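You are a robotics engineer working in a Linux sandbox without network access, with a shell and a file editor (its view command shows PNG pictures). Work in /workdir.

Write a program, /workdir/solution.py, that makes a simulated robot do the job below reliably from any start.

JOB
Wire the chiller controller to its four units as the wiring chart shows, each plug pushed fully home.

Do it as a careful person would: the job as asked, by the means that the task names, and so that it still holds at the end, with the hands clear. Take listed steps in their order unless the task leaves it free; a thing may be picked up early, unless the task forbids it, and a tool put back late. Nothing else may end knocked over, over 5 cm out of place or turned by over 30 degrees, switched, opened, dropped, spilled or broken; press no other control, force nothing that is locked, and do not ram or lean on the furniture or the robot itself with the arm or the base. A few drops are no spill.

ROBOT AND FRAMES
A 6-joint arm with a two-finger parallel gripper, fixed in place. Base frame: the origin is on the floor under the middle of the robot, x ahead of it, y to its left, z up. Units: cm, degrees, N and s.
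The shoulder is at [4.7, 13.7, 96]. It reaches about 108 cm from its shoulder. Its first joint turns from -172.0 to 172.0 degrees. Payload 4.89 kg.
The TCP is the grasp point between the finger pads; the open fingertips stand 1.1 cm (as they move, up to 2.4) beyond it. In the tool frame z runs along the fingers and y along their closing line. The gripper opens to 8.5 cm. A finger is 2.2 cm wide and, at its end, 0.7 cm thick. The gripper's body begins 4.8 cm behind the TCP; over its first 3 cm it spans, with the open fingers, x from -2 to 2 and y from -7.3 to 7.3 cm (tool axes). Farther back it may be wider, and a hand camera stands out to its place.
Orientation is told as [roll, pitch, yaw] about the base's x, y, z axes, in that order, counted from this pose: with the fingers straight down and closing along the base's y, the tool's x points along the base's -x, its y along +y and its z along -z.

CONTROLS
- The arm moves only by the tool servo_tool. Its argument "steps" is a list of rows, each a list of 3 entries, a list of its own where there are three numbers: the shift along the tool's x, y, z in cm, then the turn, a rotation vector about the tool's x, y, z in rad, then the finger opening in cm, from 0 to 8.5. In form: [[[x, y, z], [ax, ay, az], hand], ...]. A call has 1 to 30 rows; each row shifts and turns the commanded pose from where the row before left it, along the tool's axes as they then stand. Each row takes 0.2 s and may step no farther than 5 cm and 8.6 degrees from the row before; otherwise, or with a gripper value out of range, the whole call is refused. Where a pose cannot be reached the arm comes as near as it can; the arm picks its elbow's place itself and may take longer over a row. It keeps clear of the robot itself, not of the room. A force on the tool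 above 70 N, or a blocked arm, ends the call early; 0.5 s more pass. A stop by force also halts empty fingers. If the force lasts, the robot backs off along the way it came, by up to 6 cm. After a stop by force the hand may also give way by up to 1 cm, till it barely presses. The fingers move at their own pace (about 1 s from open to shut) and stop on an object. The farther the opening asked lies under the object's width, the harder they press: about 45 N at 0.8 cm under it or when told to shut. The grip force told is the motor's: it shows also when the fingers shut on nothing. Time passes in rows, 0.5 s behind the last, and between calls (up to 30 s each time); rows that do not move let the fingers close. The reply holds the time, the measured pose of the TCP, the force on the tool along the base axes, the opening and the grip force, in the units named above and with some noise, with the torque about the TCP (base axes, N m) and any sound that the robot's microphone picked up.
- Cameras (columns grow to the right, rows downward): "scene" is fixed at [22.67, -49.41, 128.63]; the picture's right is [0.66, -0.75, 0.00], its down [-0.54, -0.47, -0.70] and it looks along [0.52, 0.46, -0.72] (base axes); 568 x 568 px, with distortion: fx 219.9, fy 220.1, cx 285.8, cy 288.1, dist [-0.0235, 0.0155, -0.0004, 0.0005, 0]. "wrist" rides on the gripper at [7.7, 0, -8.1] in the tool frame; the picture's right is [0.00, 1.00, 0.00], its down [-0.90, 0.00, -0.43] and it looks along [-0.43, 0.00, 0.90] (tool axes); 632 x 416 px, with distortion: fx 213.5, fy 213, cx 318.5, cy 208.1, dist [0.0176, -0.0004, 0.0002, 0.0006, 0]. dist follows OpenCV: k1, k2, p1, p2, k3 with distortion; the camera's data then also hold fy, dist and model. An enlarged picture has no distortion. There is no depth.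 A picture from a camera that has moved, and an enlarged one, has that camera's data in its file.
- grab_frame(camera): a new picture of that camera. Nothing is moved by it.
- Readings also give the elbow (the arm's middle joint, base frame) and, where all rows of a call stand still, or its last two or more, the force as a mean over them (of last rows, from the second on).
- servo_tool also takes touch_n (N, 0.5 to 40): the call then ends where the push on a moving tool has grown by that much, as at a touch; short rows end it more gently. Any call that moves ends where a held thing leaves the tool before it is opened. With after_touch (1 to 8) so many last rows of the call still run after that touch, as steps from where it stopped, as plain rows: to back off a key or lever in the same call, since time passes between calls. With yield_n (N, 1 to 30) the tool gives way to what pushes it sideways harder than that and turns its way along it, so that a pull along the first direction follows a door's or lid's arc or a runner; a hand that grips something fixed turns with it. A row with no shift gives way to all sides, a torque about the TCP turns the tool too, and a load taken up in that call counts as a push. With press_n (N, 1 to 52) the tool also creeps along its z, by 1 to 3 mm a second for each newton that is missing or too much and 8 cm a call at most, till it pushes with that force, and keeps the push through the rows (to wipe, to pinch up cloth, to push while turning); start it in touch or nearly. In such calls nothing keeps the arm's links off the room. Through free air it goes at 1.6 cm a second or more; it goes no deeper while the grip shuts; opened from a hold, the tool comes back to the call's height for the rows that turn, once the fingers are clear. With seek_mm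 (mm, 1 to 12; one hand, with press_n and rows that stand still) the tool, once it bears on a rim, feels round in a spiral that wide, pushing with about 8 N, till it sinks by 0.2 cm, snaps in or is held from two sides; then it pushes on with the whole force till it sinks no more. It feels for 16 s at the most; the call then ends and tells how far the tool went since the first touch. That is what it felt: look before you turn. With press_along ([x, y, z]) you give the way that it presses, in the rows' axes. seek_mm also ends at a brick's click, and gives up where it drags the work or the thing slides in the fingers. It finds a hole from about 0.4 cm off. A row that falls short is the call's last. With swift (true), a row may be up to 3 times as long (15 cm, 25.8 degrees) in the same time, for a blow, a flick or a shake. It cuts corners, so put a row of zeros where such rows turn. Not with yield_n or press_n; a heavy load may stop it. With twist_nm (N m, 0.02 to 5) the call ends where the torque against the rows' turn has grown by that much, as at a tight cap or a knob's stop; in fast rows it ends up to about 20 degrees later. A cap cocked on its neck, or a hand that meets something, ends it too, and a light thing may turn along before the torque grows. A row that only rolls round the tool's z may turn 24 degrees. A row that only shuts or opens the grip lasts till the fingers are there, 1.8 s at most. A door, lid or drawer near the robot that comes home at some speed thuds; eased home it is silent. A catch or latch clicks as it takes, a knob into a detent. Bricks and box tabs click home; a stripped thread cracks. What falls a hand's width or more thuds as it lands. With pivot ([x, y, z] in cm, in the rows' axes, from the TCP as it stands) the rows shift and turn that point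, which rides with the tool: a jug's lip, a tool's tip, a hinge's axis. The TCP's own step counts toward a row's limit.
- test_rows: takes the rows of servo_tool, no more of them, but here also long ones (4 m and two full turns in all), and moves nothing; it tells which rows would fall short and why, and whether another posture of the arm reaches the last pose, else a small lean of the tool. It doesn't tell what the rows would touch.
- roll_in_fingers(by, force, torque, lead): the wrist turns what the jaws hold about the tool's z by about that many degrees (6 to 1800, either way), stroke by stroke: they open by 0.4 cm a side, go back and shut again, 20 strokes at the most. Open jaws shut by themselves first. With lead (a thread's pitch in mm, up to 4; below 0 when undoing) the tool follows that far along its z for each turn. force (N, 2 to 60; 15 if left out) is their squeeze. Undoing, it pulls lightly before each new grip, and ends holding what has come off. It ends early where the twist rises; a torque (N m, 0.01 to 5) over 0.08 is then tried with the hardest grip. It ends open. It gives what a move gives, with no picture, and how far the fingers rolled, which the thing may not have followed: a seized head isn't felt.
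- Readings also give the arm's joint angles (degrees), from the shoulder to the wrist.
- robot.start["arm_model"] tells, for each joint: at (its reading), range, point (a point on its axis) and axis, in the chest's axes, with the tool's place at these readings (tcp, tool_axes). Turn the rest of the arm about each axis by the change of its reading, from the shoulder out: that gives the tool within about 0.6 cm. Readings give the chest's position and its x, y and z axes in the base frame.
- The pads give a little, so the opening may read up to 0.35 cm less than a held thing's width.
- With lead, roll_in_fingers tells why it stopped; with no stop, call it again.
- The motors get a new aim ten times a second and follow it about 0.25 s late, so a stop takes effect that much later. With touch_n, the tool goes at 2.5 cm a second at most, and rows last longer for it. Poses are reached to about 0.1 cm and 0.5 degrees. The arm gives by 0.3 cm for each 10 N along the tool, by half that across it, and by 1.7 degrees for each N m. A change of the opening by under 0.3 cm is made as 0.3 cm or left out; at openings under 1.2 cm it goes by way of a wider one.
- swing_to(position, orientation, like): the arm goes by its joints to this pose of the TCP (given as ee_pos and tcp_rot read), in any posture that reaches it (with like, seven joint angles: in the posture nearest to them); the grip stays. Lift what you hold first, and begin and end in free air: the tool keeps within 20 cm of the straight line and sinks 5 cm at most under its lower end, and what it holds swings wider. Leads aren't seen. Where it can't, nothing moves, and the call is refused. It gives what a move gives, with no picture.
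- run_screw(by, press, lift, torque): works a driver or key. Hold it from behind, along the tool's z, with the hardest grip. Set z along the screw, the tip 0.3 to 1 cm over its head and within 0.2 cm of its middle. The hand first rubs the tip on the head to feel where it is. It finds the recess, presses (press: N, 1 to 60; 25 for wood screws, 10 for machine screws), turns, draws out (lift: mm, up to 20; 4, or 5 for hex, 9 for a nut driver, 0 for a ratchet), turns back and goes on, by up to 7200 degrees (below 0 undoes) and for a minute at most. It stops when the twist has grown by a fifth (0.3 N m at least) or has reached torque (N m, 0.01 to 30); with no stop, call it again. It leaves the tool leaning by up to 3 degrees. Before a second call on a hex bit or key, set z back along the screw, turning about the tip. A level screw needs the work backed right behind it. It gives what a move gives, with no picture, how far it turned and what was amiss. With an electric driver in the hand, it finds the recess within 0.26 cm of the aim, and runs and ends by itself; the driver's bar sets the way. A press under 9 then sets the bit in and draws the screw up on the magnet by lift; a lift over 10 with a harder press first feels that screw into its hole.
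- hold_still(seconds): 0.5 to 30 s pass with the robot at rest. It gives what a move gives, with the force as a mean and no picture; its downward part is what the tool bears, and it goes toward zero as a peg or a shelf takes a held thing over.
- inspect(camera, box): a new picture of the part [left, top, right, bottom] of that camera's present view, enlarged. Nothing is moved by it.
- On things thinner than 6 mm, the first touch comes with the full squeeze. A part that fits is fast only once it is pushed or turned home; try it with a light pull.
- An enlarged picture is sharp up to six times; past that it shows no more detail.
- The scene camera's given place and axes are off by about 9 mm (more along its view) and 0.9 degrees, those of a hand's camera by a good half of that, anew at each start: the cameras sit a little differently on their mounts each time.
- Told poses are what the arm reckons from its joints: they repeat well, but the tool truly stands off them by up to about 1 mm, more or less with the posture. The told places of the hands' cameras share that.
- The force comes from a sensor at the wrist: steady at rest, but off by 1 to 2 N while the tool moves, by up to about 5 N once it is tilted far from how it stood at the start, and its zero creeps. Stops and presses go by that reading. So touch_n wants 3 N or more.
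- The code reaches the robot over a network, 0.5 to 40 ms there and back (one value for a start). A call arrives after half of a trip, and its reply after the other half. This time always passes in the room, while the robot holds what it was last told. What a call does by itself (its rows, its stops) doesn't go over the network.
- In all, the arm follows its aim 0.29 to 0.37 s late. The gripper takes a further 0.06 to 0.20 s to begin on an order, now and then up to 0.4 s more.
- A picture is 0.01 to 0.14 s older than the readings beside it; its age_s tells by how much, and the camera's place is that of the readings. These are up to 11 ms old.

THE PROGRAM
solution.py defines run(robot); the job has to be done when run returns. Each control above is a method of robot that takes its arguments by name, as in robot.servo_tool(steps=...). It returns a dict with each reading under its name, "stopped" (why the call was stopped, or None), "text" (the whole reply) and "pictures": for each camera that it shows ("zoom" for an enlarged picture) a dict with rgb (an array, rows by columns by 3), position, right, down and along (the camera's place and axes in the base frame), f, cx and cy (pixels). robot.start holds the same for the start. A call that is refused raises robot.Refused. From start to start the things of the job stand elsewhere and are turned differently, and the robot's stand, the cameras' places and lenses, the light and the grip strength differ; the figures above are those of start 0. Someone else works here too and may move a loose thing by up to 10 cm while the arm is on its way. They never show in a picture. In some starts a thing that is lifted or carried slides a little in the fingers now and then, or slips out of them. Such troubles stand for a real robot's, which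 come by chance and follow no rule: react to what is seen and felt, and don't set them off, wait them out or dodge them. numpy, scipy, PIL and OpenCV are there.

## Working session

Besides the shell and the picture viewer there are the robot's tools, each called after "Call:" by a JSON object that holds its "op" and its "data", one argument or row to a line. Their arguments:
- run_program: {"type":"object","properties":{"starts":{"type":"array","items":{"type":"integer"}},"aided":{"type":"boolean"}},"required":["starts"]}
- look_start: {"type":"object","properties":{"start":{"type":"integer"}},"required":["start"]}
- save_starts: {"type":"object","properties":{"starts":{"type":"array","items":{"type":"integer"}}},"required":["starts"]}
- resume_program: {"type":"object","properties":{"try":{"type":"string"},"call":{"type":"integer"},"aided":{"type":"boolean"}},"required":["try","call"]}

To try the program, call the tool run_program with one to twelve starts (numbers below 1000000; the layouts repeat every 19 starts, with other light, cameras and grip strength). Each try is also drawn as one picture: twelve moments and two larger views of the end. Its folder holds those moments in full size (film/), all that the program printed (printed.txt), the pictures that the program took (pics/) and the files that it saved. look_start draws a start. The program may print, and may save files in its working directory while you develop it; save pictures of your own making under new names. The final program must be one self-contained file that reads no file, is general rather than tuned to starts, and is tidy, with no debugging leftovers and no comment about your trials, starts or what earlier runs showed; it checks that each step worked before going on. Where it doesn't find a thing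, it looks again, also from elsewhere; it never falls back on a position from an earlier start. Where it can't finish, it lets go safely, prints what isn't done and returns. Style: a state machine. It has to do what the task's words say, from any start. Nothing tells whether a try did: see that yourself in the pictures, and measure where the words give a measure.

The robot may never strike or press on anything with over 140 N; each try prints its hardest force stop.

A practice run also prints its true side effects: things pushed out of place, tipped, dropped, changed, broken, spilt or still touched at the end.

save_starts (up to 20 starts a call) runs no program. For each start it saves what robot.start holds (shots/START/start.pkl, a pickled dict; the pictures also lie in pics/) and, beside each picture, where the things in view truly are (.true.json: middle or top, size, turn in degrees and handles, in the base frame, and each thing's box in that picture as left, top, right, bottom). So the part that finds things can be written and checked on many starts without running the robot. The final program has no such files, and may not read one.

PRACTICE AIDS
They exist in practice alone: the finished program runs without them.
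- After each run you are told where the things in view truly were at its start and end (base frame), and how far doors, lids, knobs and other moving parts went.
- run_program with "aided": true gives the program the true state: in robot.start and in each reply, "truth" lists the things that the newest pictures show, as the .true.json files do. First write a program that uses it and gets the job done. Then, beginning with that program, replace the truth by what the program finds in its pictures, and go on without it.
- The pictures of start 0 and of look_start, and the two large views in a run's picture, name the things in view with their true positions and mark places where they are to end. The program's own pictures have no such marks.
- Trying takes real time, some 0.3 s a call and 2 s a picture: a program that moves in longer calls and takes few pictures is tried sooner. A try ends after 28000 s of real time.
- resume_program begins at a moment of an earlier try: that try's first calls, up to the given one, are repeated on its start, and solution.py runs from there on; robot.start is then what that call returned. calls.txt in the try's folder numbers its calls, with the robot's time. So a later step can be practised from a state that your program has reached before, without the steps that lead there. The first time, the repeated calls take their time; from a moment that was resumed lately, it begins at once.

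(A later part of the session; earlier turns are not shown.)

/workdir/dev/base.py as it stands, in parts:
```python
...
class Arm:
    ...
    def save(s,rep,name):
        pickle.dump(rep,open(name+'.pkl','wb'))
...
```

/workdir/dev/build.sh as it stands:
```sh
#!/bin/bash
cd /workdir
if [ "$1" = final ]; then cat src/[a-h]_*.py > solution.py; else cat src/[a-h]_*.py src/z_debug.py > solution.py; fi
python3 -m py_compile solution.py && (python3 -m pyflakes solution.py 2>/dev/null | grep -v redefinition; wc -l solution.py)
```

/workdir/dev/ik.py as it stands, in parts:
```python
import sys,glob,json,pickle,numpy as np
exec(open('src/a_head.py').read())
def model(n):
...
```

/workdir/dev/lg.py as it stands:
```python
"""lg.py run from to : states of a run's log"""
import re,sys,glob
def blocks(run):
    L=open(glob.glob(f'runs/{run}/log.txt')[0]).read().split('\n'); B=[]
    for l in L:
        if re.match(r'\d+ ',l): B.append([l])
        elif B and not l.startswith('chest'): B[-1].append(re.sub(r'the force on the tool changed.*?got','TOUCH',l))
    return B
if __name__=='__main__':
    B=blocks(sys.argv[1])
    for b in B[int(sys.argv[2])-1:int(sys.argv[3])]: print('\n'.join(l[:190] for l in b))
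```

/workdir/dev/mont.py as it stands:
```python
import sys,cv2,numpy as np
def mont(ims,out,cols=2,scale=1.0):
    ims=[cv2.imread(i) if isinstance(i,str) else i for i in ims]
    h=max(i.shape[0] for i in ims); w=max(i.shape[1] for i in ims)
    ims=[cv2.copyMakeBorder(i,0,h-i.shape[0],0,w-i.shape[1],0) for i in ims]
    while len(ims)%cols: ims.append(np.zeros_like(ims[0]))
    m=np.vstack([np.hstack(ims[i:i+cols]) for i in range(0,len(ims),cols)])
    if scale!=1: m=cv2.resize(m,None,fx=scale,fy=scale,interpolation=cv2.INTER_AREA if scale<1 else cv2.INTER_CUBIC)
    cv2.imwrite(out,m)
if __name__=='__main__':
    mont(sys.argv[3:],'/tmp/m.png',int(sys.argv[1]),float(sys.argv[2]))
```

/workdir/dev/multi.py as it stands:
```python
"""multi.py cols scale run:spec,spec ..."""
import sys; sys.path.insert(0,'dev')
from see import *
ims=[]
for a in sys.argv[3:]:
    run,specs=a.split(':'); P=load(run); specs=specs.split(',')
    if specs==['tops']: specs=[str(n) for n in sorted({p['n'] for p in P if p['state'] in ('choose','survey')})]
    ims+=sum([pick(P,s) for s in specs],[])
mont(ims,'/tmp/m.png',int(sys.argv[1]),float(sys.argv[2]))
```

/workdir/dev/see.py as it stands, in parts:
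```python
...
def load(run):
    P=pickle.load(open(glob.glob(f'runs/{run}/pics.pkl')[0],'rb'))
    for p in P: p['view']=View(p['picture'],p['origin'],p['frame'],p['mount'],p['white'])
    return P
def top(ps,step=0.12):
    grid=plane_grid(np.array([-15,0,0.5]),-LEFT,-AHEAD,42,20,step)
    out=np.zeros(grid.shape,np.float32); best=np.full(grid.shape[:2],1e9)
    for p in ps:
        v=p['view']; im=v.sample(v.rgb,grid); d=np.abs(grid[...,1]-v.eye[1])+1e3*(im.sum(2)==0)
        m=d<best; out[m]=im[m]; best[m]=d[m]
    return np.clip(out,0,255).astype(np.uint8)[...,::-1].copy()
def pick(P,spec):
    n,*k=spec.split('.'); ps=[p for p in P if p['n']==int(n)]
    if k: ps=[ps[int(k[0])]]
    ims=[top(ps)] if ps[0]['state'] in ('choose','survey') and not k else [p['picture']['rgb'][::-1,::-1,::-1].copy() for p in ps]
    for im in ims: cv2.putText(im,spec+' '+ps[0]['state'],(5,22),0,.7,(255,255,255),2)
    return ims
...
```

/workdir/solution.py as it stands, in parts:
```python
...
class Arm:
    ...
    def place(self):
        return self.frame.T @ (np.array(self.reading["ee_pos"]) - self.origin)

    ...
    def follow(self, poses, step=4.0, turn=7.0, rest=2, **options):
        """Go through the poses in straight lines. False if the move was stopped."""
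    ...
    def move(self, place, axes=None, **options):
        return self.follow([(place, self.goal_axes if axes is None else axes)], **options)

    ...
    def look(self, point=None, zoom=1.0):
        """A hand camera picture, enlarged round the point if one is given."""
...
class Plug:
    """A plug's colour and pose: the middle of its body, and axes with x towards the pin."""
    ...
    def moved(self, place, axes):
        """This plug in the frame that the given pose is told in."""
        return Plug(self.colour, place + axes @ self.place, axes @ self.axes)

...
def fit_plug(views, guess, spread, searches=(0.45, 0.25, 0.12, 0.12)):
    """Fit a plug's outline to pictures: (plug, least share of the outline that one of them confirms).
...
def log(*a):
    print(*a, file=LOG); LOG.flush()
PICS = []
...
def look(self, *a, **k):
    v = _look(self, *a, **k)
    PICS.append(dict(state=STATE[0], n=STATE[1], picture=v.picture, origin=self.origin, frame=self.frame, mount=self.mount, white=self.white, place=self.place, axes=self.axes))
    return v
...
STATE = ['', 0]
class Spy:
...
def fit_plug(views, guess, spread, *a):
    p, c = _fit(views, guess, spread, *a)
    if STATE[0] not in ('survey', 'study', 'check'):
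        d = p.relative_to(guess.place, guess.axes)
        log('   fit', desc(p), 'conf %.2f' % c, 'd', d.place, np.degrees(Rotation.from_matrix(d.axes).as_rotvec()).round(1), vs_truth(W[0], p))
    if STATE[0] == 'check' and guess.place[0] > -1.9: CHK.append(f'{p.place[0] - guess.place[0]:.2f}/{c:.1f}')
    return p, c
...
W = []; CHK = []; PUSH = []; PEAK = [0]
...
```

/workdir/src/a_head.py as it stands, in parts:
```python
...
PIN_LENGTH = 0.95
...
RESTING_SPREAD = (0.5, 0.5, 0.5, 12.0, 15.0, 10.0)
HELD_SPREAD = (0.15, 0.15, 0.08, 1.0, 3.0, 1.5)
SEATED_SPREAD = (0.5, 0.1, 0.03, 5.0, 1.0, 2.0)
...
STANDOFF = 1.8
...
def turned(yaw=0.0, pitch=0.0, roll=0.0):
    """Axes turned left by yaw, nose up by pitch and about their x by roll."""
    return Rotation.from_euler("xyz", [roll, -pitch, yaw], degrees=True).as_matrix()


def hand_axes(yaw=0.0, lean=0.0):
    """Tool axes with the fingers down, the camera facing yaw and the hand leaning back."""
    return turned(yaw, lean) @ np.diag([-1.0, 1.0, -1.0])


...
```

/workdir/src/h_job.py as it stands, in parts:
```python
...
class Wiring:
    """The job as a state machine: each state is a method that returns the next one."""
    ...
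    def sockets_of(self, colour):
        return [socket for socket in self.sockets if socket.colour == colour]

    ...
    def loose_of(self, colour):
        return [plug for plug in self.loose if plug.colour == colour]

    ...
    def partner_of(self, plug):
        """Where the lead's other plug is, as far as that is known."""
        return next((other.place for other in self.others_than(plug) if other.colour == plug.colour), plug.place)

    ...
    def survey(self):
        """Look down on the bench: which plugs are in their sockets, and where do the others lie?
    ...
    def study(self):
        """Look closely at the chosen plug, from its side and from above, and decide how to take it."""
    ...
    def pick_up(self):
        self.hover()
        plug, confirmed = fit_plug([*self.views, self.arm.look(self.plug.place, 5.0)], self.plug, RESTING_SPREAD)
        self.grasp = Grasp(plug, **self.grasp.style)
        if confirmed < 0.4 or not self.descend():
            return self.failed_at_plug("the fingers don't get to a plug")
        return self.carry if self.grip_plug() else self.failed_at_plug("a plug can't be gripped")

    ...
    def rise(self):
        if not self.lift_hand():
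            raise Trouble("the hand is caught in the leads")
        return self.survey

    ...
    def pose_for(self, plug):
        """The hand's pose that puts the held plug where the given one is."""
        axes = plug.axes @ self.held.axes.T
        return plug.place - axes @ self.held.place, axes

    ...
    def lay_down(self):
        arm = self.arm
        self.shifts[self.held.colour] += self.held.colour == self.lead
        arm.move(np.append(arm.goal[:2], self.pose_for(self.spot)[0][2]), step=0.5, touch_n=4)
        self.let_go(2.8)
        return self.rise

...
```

View /tmp/m.png

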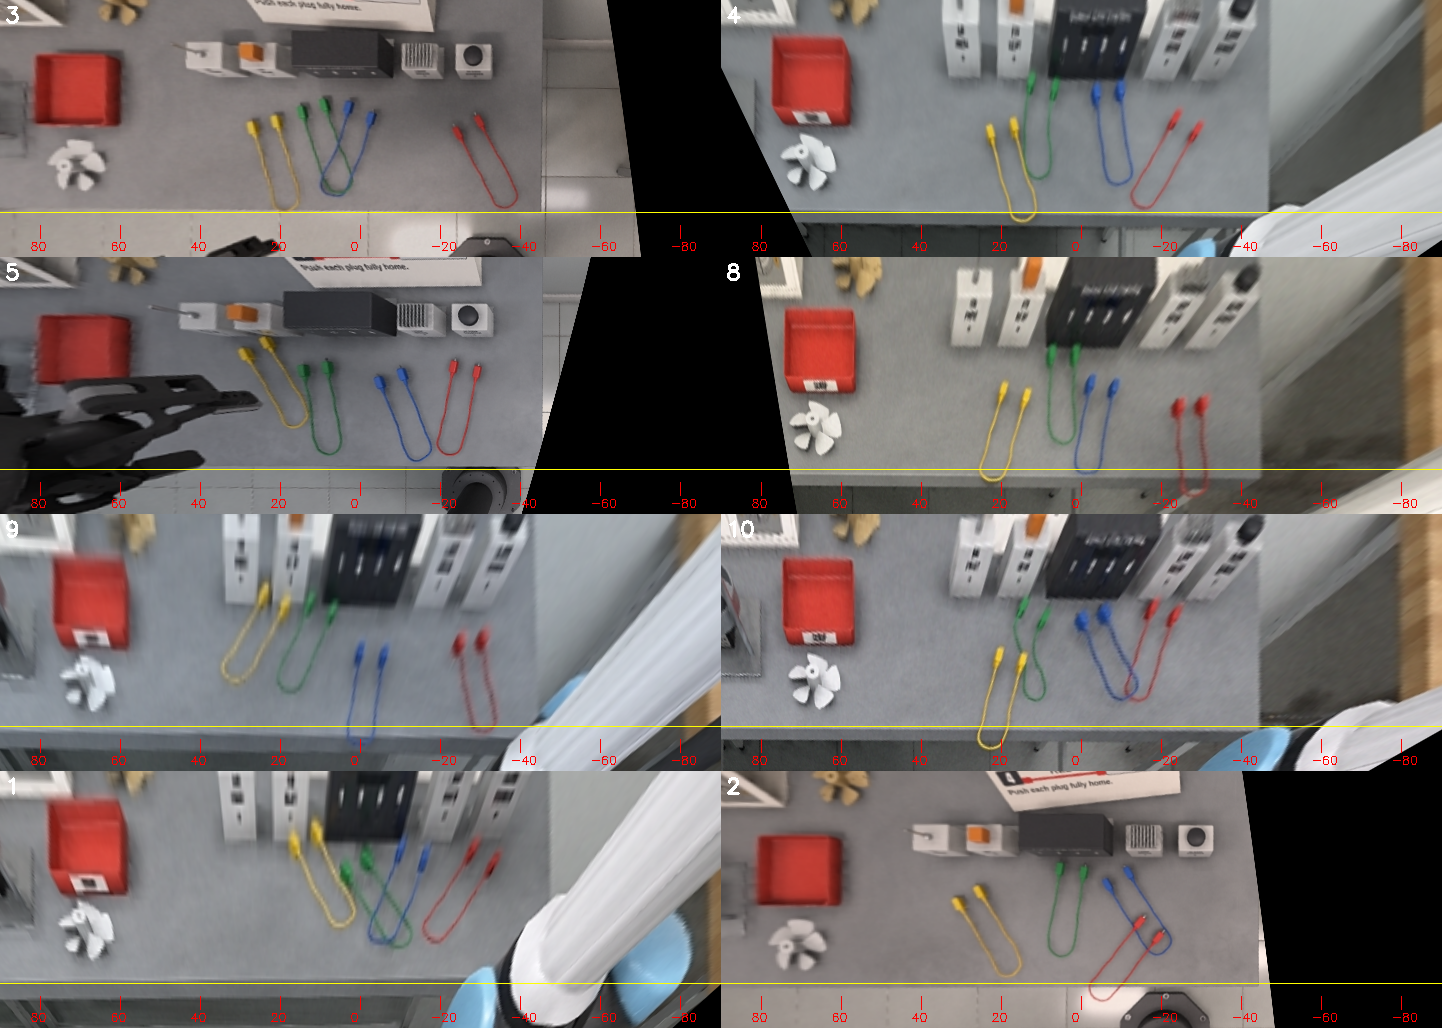

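```bash
cd /workdir && cat > dev/t2.py <<'EOF'
import sys; sys.path.insert(0,'dev')
from ik import *
for n,o in ((3,[78.78,-37.94,74]),(5,[61.26,-41.43,74])):
    fk,ik,T=model(n); F=turned(-45); o=np.array(o); print('start',n)
    for z,poses in ((2.8,((0,20),(45,20),(90,20),(-45,20),(-90,20))),(28,((0,20),(0,45),(45,45),(-45,45))),(52,((0,20),(0,45),(0,65),(45,65),(-45,65)))):
        print(' z',z,poses)
        for x,y in ((-5,30),(-5,40),(-10,45),(-20,45),(-27,50),(-25,25),(-25,-30),(-8,0)):
            print('   ',x,y,[round(ik(o+F@[x,y,z],F@hand_axes(yaw,lean))[1],1) for yaw,lean in poses])
EOF
python3 dev/t2.py | sed 's/np.float64//g'; cat runs/013_start3/calls.txt | sed -n '36,48p' | cut -c1-150; python3 dev/lg.py 013_start3 4 5
```

```text
start 3
 z 2.8 ((0, 20), (45, 20), (90, 20), (-45, 20), (-90, 20))
    -5 30 [(0.0), (0.0), (0.0), (0.0), (3.2)]
    -5 40 [(0.0), (0.0), (0.0), (3.9), (8.5)]
    -10 45 [(0.0), (0.0), (0.0), (4.2), (8.7)]
    -20 45 [(0.0), (0.0), (0.0), (0.0), (3.9)]
    -27 50 [(0.0), (0.0), (0.0), (0.0), (4.1)]
    -25 25 [(0.0), (0.0), (0.0), (0.0), (0.0)]
    -25 -30 [(0.0), (0.0), (0.0), (0.0), (0.0)]
    -8 0 [(0.0), (0.0), (0.0), (0.0), (0.0)]
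 z 28 ((0, 20), (0, 45), (45, 45), (-45, 45))
    -5 30 [(0.0), (0.0), (0.0), (0.7)]
    -5 40 [(2.7), (0.0), (0.0), (6.4)]
    -10 45 [(2.8), (0.0), (0.0), (7.2)]
    -20 45 [(0.0), (0.0), (0.0), (3.5)]
    -27 50 [(0.0), (0.0), (0.0), (4.7)]
    -25 25 [(0.0), (0.0), (0.0), (0.0)]
    -25 -30 [(0.0), (0.0), (0.0), (0.0)]
    -8 0 [(0.0), (0.0), (0.0), (0.0)]
 z 52 ((0, 20), (0, 45), (0, 65), (45, 65), (-45, 65))
    -5 30 [(5.8), (0.0), (0.0), (0.0), (5.3)]
    -5 40 [(10.3), (4.2), (0.7), (0.0), (11.0)]
    -10 45 [(10.4), (4.7), (1.4), (0.0), (12.0)]
    -20 45 [(6.4), (0.8), (0.0), (0.0), (9.0)]
    -27 50 [(6.8), (1.5), (0.0), (0.0), (10.7)]
    -25 25 [(0.0), (0.0), (0.0), (0.0), (0.0)]
    -25 -30 [(0.0), (0.0), (0.0), (0.0), (0.0)]
    -8 0 [(0.0), (0.0), (0.0), (0.0), (0.0)]
start 5
 z 2.8 ((0, 20), (45, 20), (90, 20), (-45, 20), (-90, 20))
    -5 30 [(0.0), (0.0), (0.0), (0.0), (0.0)]
    -5 40 [(0.0), (0.0), (0.0), (0.0), (0.0)]
    -10 45 [(0.0), (0.0), (0.0), (0.0), (0.0)]
    -20 45 [(0.0), (0.0), (0.0), (0.0), (0.0)]
    -27 50 [(0.0), (0.0), (0.0), (0.0), (0.0)]
    -25 25 [(0.0), (0.0), (0.0), (0.0), (0.0)]
    -25 -30 [(0.0), (0.0), (0.0), (0.0), (0.0)]
    -8 0 [(0.0), (0.0), (0.0), (0.0), (0.0)]
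 z 28 ((0, 20), (0, 45), (45, 45), (-45, 45))
    -5 30 [(0.0), (0.0), (0.0), (0.0)]
    -5 40 [(0.0), (0.0), (0.0), (0.0)]
    -10 45 [(0.0), (0.0), (0.0), (0.0)]
    -20 45 [(0.0), (0.0), (0.0), (0.0)]
    -27 50 [(0.0), (0.0), (0.0), (0.0)]
    -25 25 [(0.0), (0.0), (0.0), (0.0)]
    -25 -30 [(0.0), (0.0), (0.0), (0.0)]
    -8 0 [(0.0), (0.0), (0.0), (0.0)]
 z 52 ((0, 20), (0, 45), (0, 65), (45, 65), (-45, 65))
    -5 30 [(0.0), (0.0), (0.0), (0.0), (0.0)]
    -5 40 [(0.0), (0.0), (0.0), (0.0), (0.0)]
    -10 45 [(0.0), (0.0), (0.0), (0.0), (0.6)]
    -20 45 [(0.0), (0.0), (0.0), (0.0), (0.0)]
    -27 50 [(0.0), (0.0), (0.0), (0.0), (1.1)]
    -25 25 [(0.0), (0.0), (0.0), (0.0), (0.0)]
    -25 -30 [(0.0), (0.0), (0.0), (0.0), (0.0)]
    -8 0 [(0.0), (0.0), (0.0), (0.0), (0.0)]
36 39.7 s inspect
37 41.5 s servo_tool
38 41.6 s inspect
39 44.0 s servo_tool
40 44.0 s inspect
41 45.9 s servo_tool
42 45.9 s inspect
43 47.8 s servo_tool
44 47.8 s inspect
45 51.6 s servo_tool
46 51.6 s inspect
47 53.7 s servo_tool
48 56.1 s servo_tool
4 read_chart call 44 t 47.8
    [('yellow', [-0.0, 6.6, 3.0]), ('blue', [0.0, 2.2, 3.0]), ('green', [-0.0, -2.2, 3.0]), ('red', [-0.0, -6.6, 3.0]), ('blue', [-0.06, 30.0, 3.05]), ('red', [0.03, 18.0, 2.99]), ('yellow',
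5 survey call 47 t 53.7
```

```bash
cd /workdir && python3 - <<'EOF'
p='src/h_job.py'; s=open(p).read()
old='''        plug, confirmed = fit_plug([*self.views, self.arm.look(self.plug.place, 5.0)], self.plug, RESTING_SPREAD)
'''
new='''        close = self.arm.look(self.plug.place, 5.0)
        plug = fit_plug([*self.views, close], self.plug, RESTING_SPREAD)[0]
        plug, confirmed = fit_plug([close], plug, SETTLED_SPREAD, (0.25, 0.12))
'''
assert old in s; open(p,'w').write(s.replace(old,new))
p='src/a_head.py'; s=open(p).read()
open(p,'w').write(s.replace("HELD_SPREAD =","SETTLED_SPREAD = (0.2, 0.2, 0.03, 2.0, 1.0, 3.0)\nHELD_SPREAD ="))
EOF
cat > dev/exp1.py <<'EOF'

SHOTS = []
def scene(w, tag):
    import PIL.Image
    PIL.Image.fromarray(w.robot.grab_frame(camera='scene')['pictures']['scene']['rgb']).save(f'sc_{len(SHOTS):02d}_{tag}.png'); SHOTS.append(tag)
def take(w, colour, pick):
    w.survey()
    w.plug = pick(w.loose_of(colour), key=lambda p: p.place[1]); w.target = None; w.spot = w.plug; w.lead = colour
    nxt = w.study(); assert nxt.__name__ == 'pick_up', nxt
    assert w.pick_up().__name__ == 'carry'
def resample(points, n):
    points = np.array(points, float); run = np.r_[0, np.cumsum(np.linalg.norm(np.diff(points, axis=0), axis=1))]
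    s = np.linspace(0, run[-1], n)
    return np.column_stack([np.interp(s, run, points[:, k]) for k in range(2)]), s
def hoist_and_lay(w, path, yaw_end, z_end, tag):
    arm = w.arm; partner = w.partner_of(w.plug); start = w.held.moved(arm.place, arm.axes)
    def pose(x, y, z, yaw, pitch): return w.pose_for(Plug(w.held.colour, [x, y, z], turned(yaw, pitch)))
    up = [pose(*start.place[:2], 4, start.yaw, 0), pose(min(start.place[0], -12) - 2, start.place[1], 18, start.yaw / 2, 25), pose(min(partner[0], -8) - 2, partner[1], 34, 10, 45), pose(min(partner[0], -8), partner[1], 52, 15, 45)]
    for k in (slice(0, 3), slice(3, 4)):
        log('hoist', arm.follow(up[k], step=1.0, turn=4, touch_n=6), arm.force); scene(w, tag + 'up')
    xy, s = resample(path, 7)
    log('over', arm.follow([pose(*xy[0], 52, 20, 45)], step=2.0, turn=4, rest=6), arm.place - arm.goal); scene(w, tag + 'over')
    STATE[0] = 'hang'; STATE[1] += 1; arm.look()
    poses = []
    for p, d in zip(xy, s):
        left = s[-1] - d; share = min(left / 25, 1)
        poses.append(pose(*p, z_end + left * 42 / s[-1], yaw_end + (20 - yaw_end) * min(left / 35, 1), 45 * share))
    for k in (slice(0, 4), slice(4, 7)):
        log('lay', arm.follow(poses[k], step=1.0, turn=4, touch_n=6), arm.place - arm.goal); scene(w, tag + 'lay')
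def stage(w, colour, path, yaw):
    take(w, colour, min); hoist_and_lay(w, path, yaw, 3.0, colour)
    w.spot = Plug(colour, [*path[-1], .85], turned(yaw)); w.lay_down(); w.rise()
def wire(w, colour, path, pick):
    take(w, colour, pick); port, unit = w.sockets_of(colour)
    hoist_and_lay(w, path + [(-10, port.place[1]), (-4.3, port.place[1])], 0, 5.0, colour)
    w.target = port; w.arm.move(*w.pose_for(port.plug(PIN_LENGTH + STANDOFF)), step=1.0, touch_n=6)
    st = w.aim
    while st.__name__ != 'survey': st = st()
    w.survey(); w.plug = w.loose_of(colour)[0]; w.target = unit; w.spot = None; st = w.study
    while st.__name__ != 'survey': st = st()
def run(robot):
    spy = Spy(robot); w = Wiring(spy); spy.w = w; W.append(w)
    try:
        st = w.find_controller
        while st.__name__ != 'survey': st = st()
        stage(w, 'yellow', [(-5, 49), (-28, 47), (-28, 25)], -90)
        stage(w, 'green', [(-3, 40), (-23, 37), (-24, 13)], -90)
        wire(w, 'blue', [(-8, 26), (-18, 18), (-18, 6)], min)
        wire(w, 'red', [(-8, 18), (-20, 12), (-20, -2)], max)
        wire(w, 'green', [(-10, -28), (-18, -18), (-18, -6)], min)
        wire(w, 'yellow', [(-8, -18), (-20, -12), (-20, 2)], min)
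        w.survey()
    except Exception as e:
        import traceback; traceback.print_exc()
    finally:
        pickle.dump(PICS, open('pics.pkl', 'wb'))
EOF
cp solution.py dev/sol_013.py; dev/build.sh; cat dev/exp1.py >> solution.py
sed -i 's/grid=plane_grid(np.array(\[-15,0,0.5\]),-LEFT,-AHEAD,42,20,step)/grid=plane_grid(np.array([-14,5,0.5]),-LEFT,-AHEAD,50,22,step)/; s/def top(ps,step=0.12)/def top(ps,step=0.14)/' dev/see.py
```

```text
1522 solution.py
```

Call:
{"op": "run_program", "data": {
  "starts": [9,5],
  "aided": true
}}

```text
start 9: the program ran to its end; ended at 478 s after 225 calls; force stops 0; side effects: cc red lead a is still touched; picture: runs/014_start9/film.png
truly, at the start (base frame, cm): red lead middle [30.5, -47.0, 74.3]; red plug middle [42.8, -51.4, 74.8], turned -123.0 degrees; red plug middle [39.6, -56.5, 74.8], turned -123.0 degrees; blue lead middle [48.7, -23.3, 74.3]; blue plug middle [58.8, -31.6, 74.8], turned -143.0 degrees; blue plug middle [54.0, -35.2, 74.8], turned -143.0 degrees; yellow lead middle [79.8, -13.1, 74.3]; yellow plug middle [85.9, -24.7, 74.8], turned -166.0 degrees; yellow plug middle [80.0, -26.2, 74.8], turned -166.0 degrees; green lead middle [69.3, -20.9, 74.3]; green plug middle [76.5, -31.8, 74.8], turned -160.0 degrees; green plug middle [70.9, -33.9, 74.8], turned -160.0 degrees
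truly, at the end (base frame, cm): red lead middle [36.2, -54.1, 103.7]; red plug middle [39.2, -56.6, 125.9], turned -121.0 degrees; blue lead middle [71.1, -21.5, 75.4]; yellow lead middle [76.9, 9.5, 74.3]; yellow plug middle [90.1, 1.0, 74.8], turned -150.0 degrees; yellow plug middle [66.2, -3.9, 74.8], turned 147.0 degrees; green lead middle [72.5, -1.5, 74.9]; green plug middle [60.3, -15.1, 75.0], turned 138.0 degrees
Traceback (most recent call last):
  File "solution.py", line 1571, in run
    wire(w, 'red', [(-8, 18), (-20, 12), (-20, -2)], max)
    ~~~~^^^^^^^^^^^^^^^^^^^^^^^^^^^^^^^^^^^^^^^^^^^^^^^^^
  File "solution.py", line 1557, in wire
    hoist_and_lay(w, path + [(-10, port.place[1]), (-4.3, port.place[1])], 0, 5.0, colour)
    ~~~~~~~~~~~~~^^^^^^^^^^^^^^^^^^^^^^^^^^^^^^^^^^^^^^^^^^^^^^^^^^^^^^^^^^^^^^^^^^^^^^^^^
  File "solution.py", line 1544, in hoist_and_lay
    log('over', arm.follow([pose(*xy[0], 52, 20, 45)], step=2.0, turn=4, rest=6), arm.place - arm.goal); scene(w, tag + 'over')
                ~~~~~~~~~~^^^^^^^^^^^^^^^^^^^^^^^^^^^^^^^^^^^^^^^^^^^^^^^^^^^^^^
  File "solution.py", line 241, in follow
    self.reading = self.robot.servo_tool(steps=[row for row, _, _ in part] + pause, **options)
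                   ~~~~~~~~~~~~~~~~~~~~~^^^^^^^^^^^^^^^^^^^^^^^^^^^^^^^^^^^^^^^^^^^^^^^^^^^^^^
  File "solution.py", line 1454, in g
    r = f(**kw); s.calls += 1
Refused: the rows must be a list of 1 to 30 entries

start 5: the program ran to its end; ended at 961 s after 463 calls; force stops 0; side effects: none; picture: runs/014_start5/film.png
truly, at the start (base frame, cm): red lead middle [29.2, -44.0, 74.3]; red plug middle [38.7, -53.1, 74.8], turned -147.0 degrees; red plug middle [33.6, -56.3, 74.8], turned -147.0 degrees; blue lead middle [36.0, -34.6, 74.3]; blue plug middle [48.8, -37.3, 74.8], turned -115.0 degrees; blue plug middle [46.3, -42.7, 74.8], turned -115.0 degrees; yellow lead middle [64.3, -17.8, 74.3]; yellow plug middle [77.4, -18.5, 74.8], turned -106.0 degrees; yellow plug middle [75.7, -24.3, 74.8], turned -106.0 degrees; green lead middle [52.4, -20.5, 74.3]; green plug middle [64.3, -25.8, 74.8], turned -127.0 degrees; green plug middle [60.7, -30.5, 74.8], turned -127.0 degrees; wiring chart middle [70.0, -64.1, 87.3], turned -134.0 degrees
truly, at the end (base frame, cm): red lead middle [56.7, -28.5, 75.7]; red plug middle [55.4, -44.9, 77.0], turned -135.0 degrees; red plug middle [72.7, -27.6, 76.9], turned -46.0 degrees; blue lead middle [64.1, -21.5, 75.2]; blue plug middle [81.3, -19.1, 77.0], turned -135.0 degrees; blue plug middle [61.6, -38.7, 77.0], turned -135.0 degrees; yellow lead middle [48.1, -36.2, 76.4]; yellow plug middle [64.7, -35.6, 77.0], turned -135.0 degrees; yellow plug middle [47.4, -53.0, 77.0], turned -135.0 degrees; green lead middle [41.4, -45.0, 75.8]; green plug middle [38.9, -61.5, 77.0], turned 134.0 degrees; green plug middle [58.5, -41.8, 77.0], turned -134.0 degrees
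```

```bash
cd /workdir && python3 dev/multi.py 3 0.8 014_start5:tops && cp /tmp/m.png /tmp/m1.png && python3 - <<'EOF'
import sys,glob,cv2; sys.path.insert(0,'dev')
from mont import mont
fs=sorted(glob.glob('runs/014_start9/sc_*.png'))[:15]
ims=[cv2.imread(f)[40:440,60:460].copy() for f in fs]
mont(ims,'/tmp/m2.png',5,0.85)
EOF
grep -c . runs/014_start5/log.txt; grep "hoist\|^lay\|^over\|SETBACK\|fit.*tilt\|rest" runs/014_start5/log.txt | grep -v "True" | cut -c1-150 | grep -v "^   fit.*conf \(1.00\|0.9\)" | head -30
```

```text
285
   rest y(-1.8,22.4,0.87|29,0) conf 1.00 roll -0 err [ 0.02 -0.    0.1 ] yaw -0 tilt 90
   rest g(-7.9,7.3,0.91|8,0) conf 0.97 roll 1 err [ 0.07 -0.03  0.14] yaw -0 tilt 90
   rest b(-9.5,-11.4,0.85|20,0) conf 0.90 roll -1 err [ 0.03 -0.    0.08] yaw 0 tilt 90
   fit b(-9.5,-11.4,0.84|20,-0) conf 0.88 d [-0. -0. -0.] [ 0.1  0.4 -0.2] err [ 0.02 -0.    0.08] yaw -0 tilt 90
   fit b(-4.3,2.2,2.91|0,1) conf 0.83 d [ 0.02  0.02 -0.02] [ 0.2 -0.6 -0. ] err [ 0.09 -0.    0.05] yaw -0 tilt 91
   rest b(-13.1,22.7,0.85|49,0) conf 0.99 roll -0 err [ 0.07 -0.02  0.08] yaw -0 tilt 90
   rest r(-7.6,-24.2,0.78|-12,0) conf 1.00 roll -0 err [-0.02  0.01  0.01] yaw 0 tilt 90
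   fit r(-4.1,-6.7,2.97|-0,-0) conf 0.78 d [ 0.    0.01 -0.01] [ 0.1  0.2 -0.1] err [ 0.07 -0.    0.  ] yaw -0 tilt 90
   rest r(-14.7,13.8,0.80|49,1) conf 0.99 roll 6 err [ 0.1  -0.03  0.03] yaw -167 tilt 90
   fit r(-14.7,13.8,0.80|49,1) conf 0.73 d [-0.    0.01  0.  ] [ 0.1  0.5 -0.1] err [ 0.09 -0.03  0.04] yaw -167 tilt 90
   fit r(-14.8,13.8,0.81|50,0) conf 0.88 d [0.02 0.03 0.  ] [2.5 0.3 0.4] err [0.08 0.01 0.04] yaw -166 tilt 90
   fit r(-4.6,18.1,3.07|-0,-4) conf 0.84 d [-0.23  0.02  0.01] [ 0.2  3.9 -0.3] err [-0.08  0.03  0.11] yaw 172 tilt 90
   rest g(-23.9,12.8,0.92|-85,-5) conf 0.97 roll -0 err [ 0.06 -0.02 -0.04] yaw 0 tilt 85
   fit g(-23.9,12.8,0.99|-85,-6) conf 0.72 d [-0.02 -0.04  0.07] [0.6 0.6 0.1] err [ 0.02 -0.02  0.03] yaw 0 tilt 85
   fit g(-4.2,-2.4,2.86|-0,1) conf 0.65 d [ 0.15  0.01 -0.01] [ 0.2 -1.1 -0.1] err [ 0.11  0.02 -0.01] yaw -0 tilt 91
   rest g(-17.0,-26.1,0.88|-75,1) conf 0.99 roll -0 err [-0.03  0.07  0.12] yaw 156 tilt 90
   fit g(-17.0,-26.1,0.83|-75,-1) conf 0.88 d [-0.    0.03 -0.05] [0.2 1.4 0.6] err [-0.01  0.07  0.06] yaw 156 tilt 90
   rest y(-13.8,45.5,0.92|-15,0) conf 1.00 roll 1 err [-0.   -0.04  0.15] yaw 0 tilt 90
   fit y(-4.3,6.5,2.97|-0,1) conf 0.84 d [ 0.01  0.06 -0.05] [ 0.1 -0.6 -0.2] err [0.04 0.02 0.01] yaw -0 tilt 91
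   rest y(-15.4,-18.9,1.21|-51,-8) conf 1.00 roll 15 err [0.06 0.06 0.06] yaw 2 tilt 83
   fit y(-4.2,-17.9,2.86|-0,-2) conf 0.86 d [ 0.06  0.03 -0.1 ] [-0.2  2.4 -0.6] err [0.08 0.01 0.1 ] yaw -0 tilt 88
```

View /tmp/m1.png

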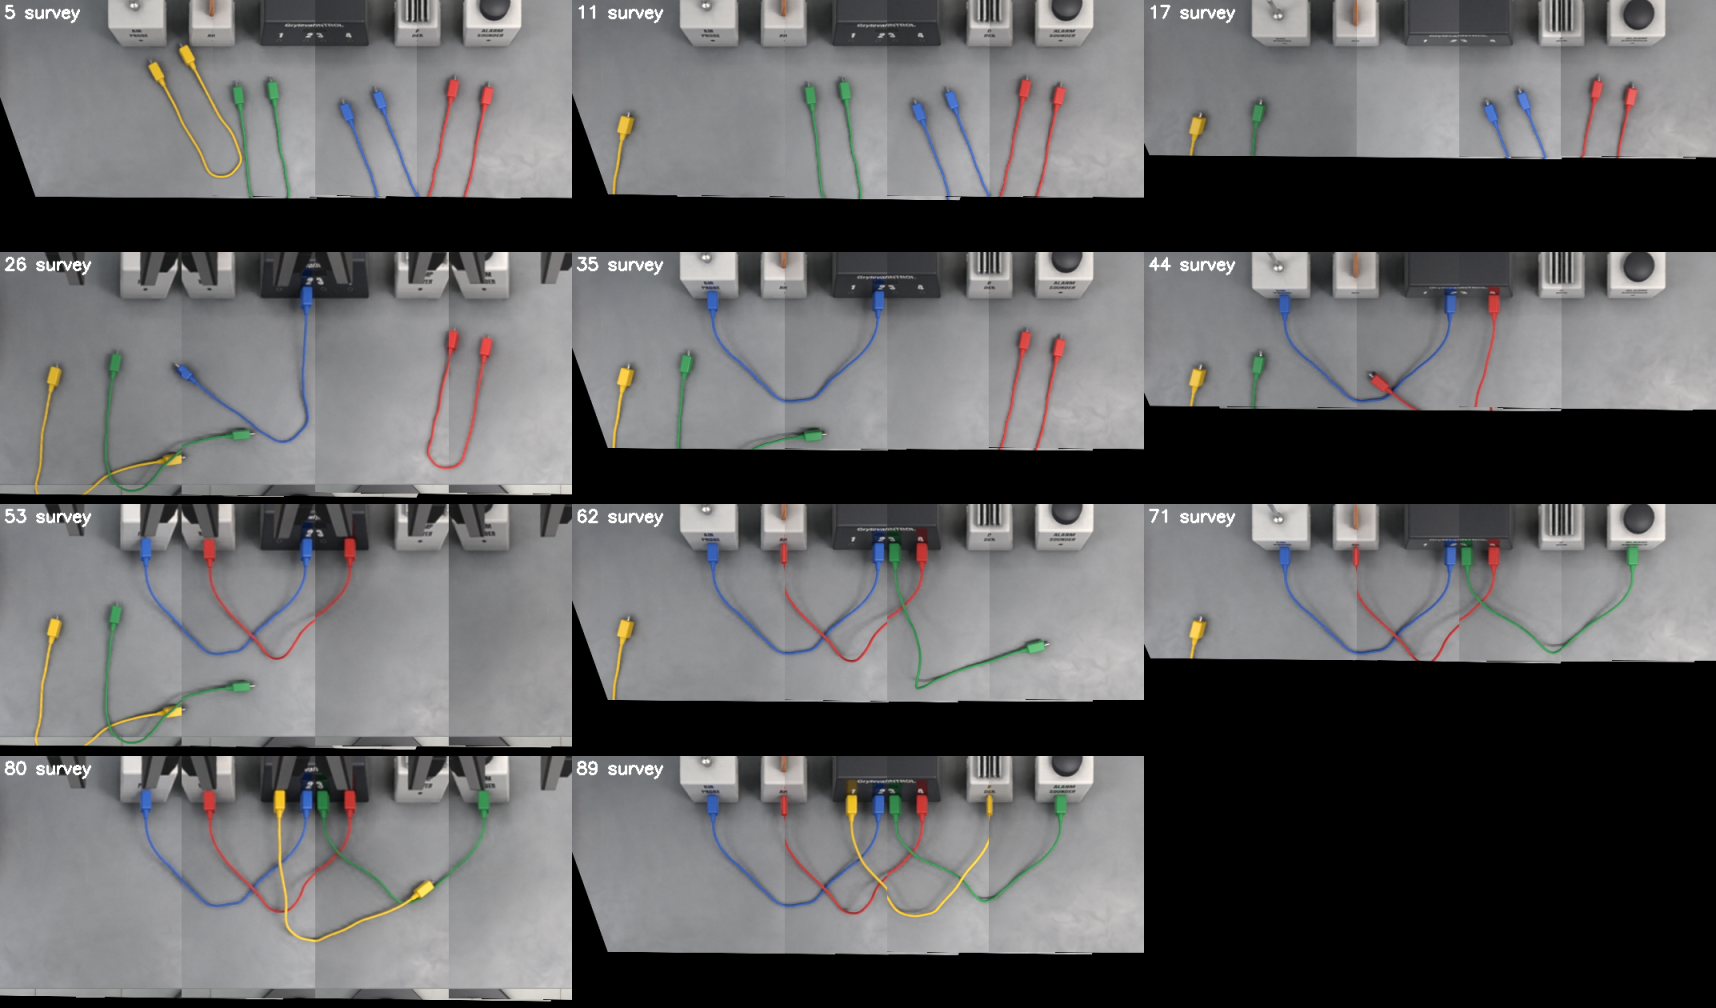

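View /tmp/m2.png

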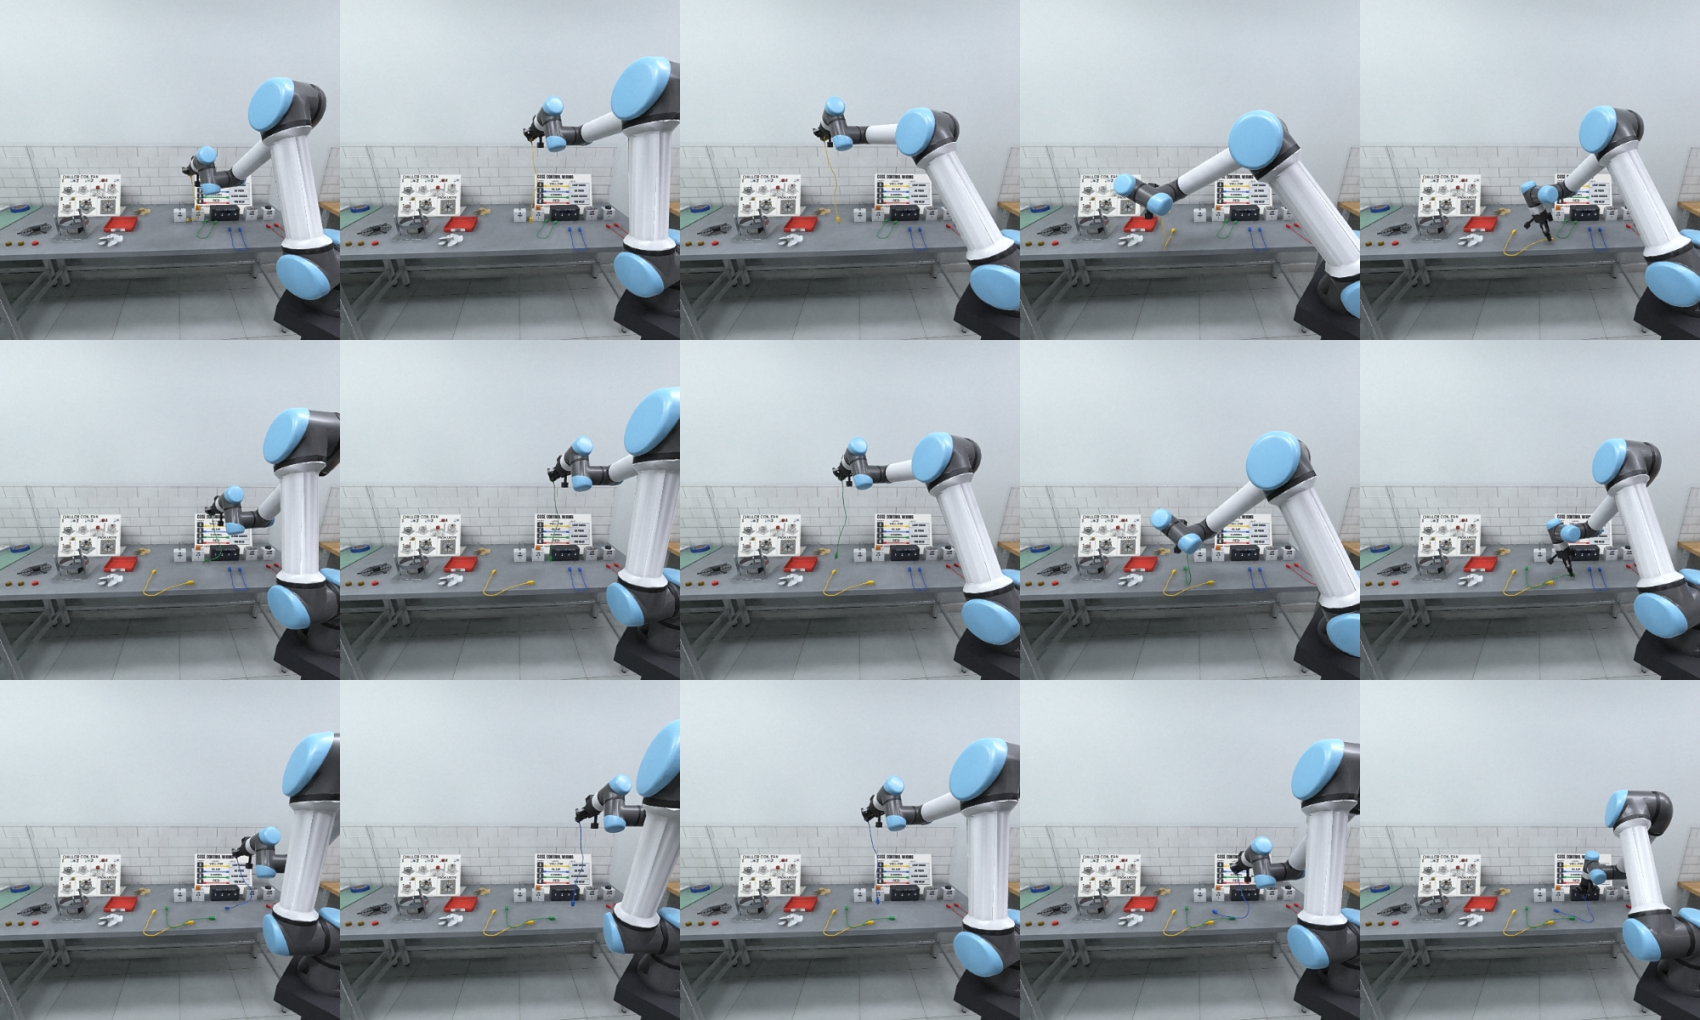

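```bash
cd /workdir && grep "^hoist" runs/014_start5/log.txt | head -6; cat > dev/t2.py <<'EOF'
import sys; sys.path.insert(0,'dev')
from ik import *
fk,ik,T=model(3)
for z,lean,dy in ((52,65,0),(45,65,0),(25,65,0),(14,45,-60),(3,20,0),(3,20,-45),(3,20,-90),(3,20,45),(20,20,-45),(23,8,-40),(35,-6,-35)):
    r=112
    while ik(np.array([r,0,74+z]),hand_axes(dy,lean))[1]>.05: r-=1
    print(z,lean,dy,'max radius',r)
EOF
python3 dev/t2.py
```

```text
hoist True [-0.42 -0.38  1.24]
hoist True [-0.62 -0.04  1.45]
hoist True [-0.34 -0.57  1.34]
hoist True [-0.4  -0.24  1.53]
hoist True [-0.47 -0.19  1.42]
hoist True [-0.4  -0.07  1.36]
52 65 0 max radius 108
45 65 0 max radius 111
25 65 0 max radius 112
14 45 -60 max radius 104
3 20 0 max radius 106
3 20 -45 max radius 104
3 20 -90 max radius 98
3 20 45 max radius 104
20 20 -45 max radius 102
23 8 -40 max radius 97
35 -6 -35 max radius 87
```

```bash
cd /workdir && cat > dev/t2.py <<'EOF'
import sys; sys.path.insert(0,'dev')
from ik import *
fk,ik,T=model(3); D=[]
for z in (3,15,25,35,52):
  for lean in (-6,8,20,45,65):
    for dy in (-90,-45,0,45):
        if z==3 and lean not in(8,20) or z==52 and lean<45 or dy==-90 and lean>45: continue
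        lo,hi=70,125
        for _ in range(7):
            r=(lo+hi)/2
            if ik(np.array([r,0,74+z]),hand_axes(dy,lean))[1]>.05: hi=r
            else: lo=r
        D.append((z,lean,dy,lo))
for L in (18,21,24,27,30):
    R=np.array([np.linalg.norm(np.array([r,0,74+z-96])-L*hand_axes(dy,lean)[:,2]) for z,lean,dy,r in D])
    print(L,np.percentile(R,[0,10,50,90,100]).round(1), D[R.argmin()])
EOF
python3 dev/t2.py; python3 -c "
import pickle; s=pickle.load(open('/workdir/shots/3/start.pkl','rb')); print(s['chest position'], s['arm_model']['point'])"
```

```text
18 [ 93.   95.3  98.1  99.7 100.2] (52, 45, -90, 81.6015625)
21 [94.3 96.  97.7 98.9 99.1] (52, 45, -90, 81.6015625)
24 [93.  95.8 97.8 98.3 98.7] (15, 65, 0, 114.6875)
27 [90.3 94.4 98.1 98.7 98.9] (15, 65, 0, 114.6875)
30 [87.7 93.  98.6 99.7 99.8] (15, 65, 0, 114.6875)
[0.01, 0.0, 96.01] [[6.0, 0.0, 0.0], [12.69, 12.07, 0.0], [12.69, 12.07, 0.0], [6.83, 0.34, 42.5], [39.35, -17.67, 30.07], [45.5, -6.56, 30.07], [54.24, -11.41, 20.07]]
```

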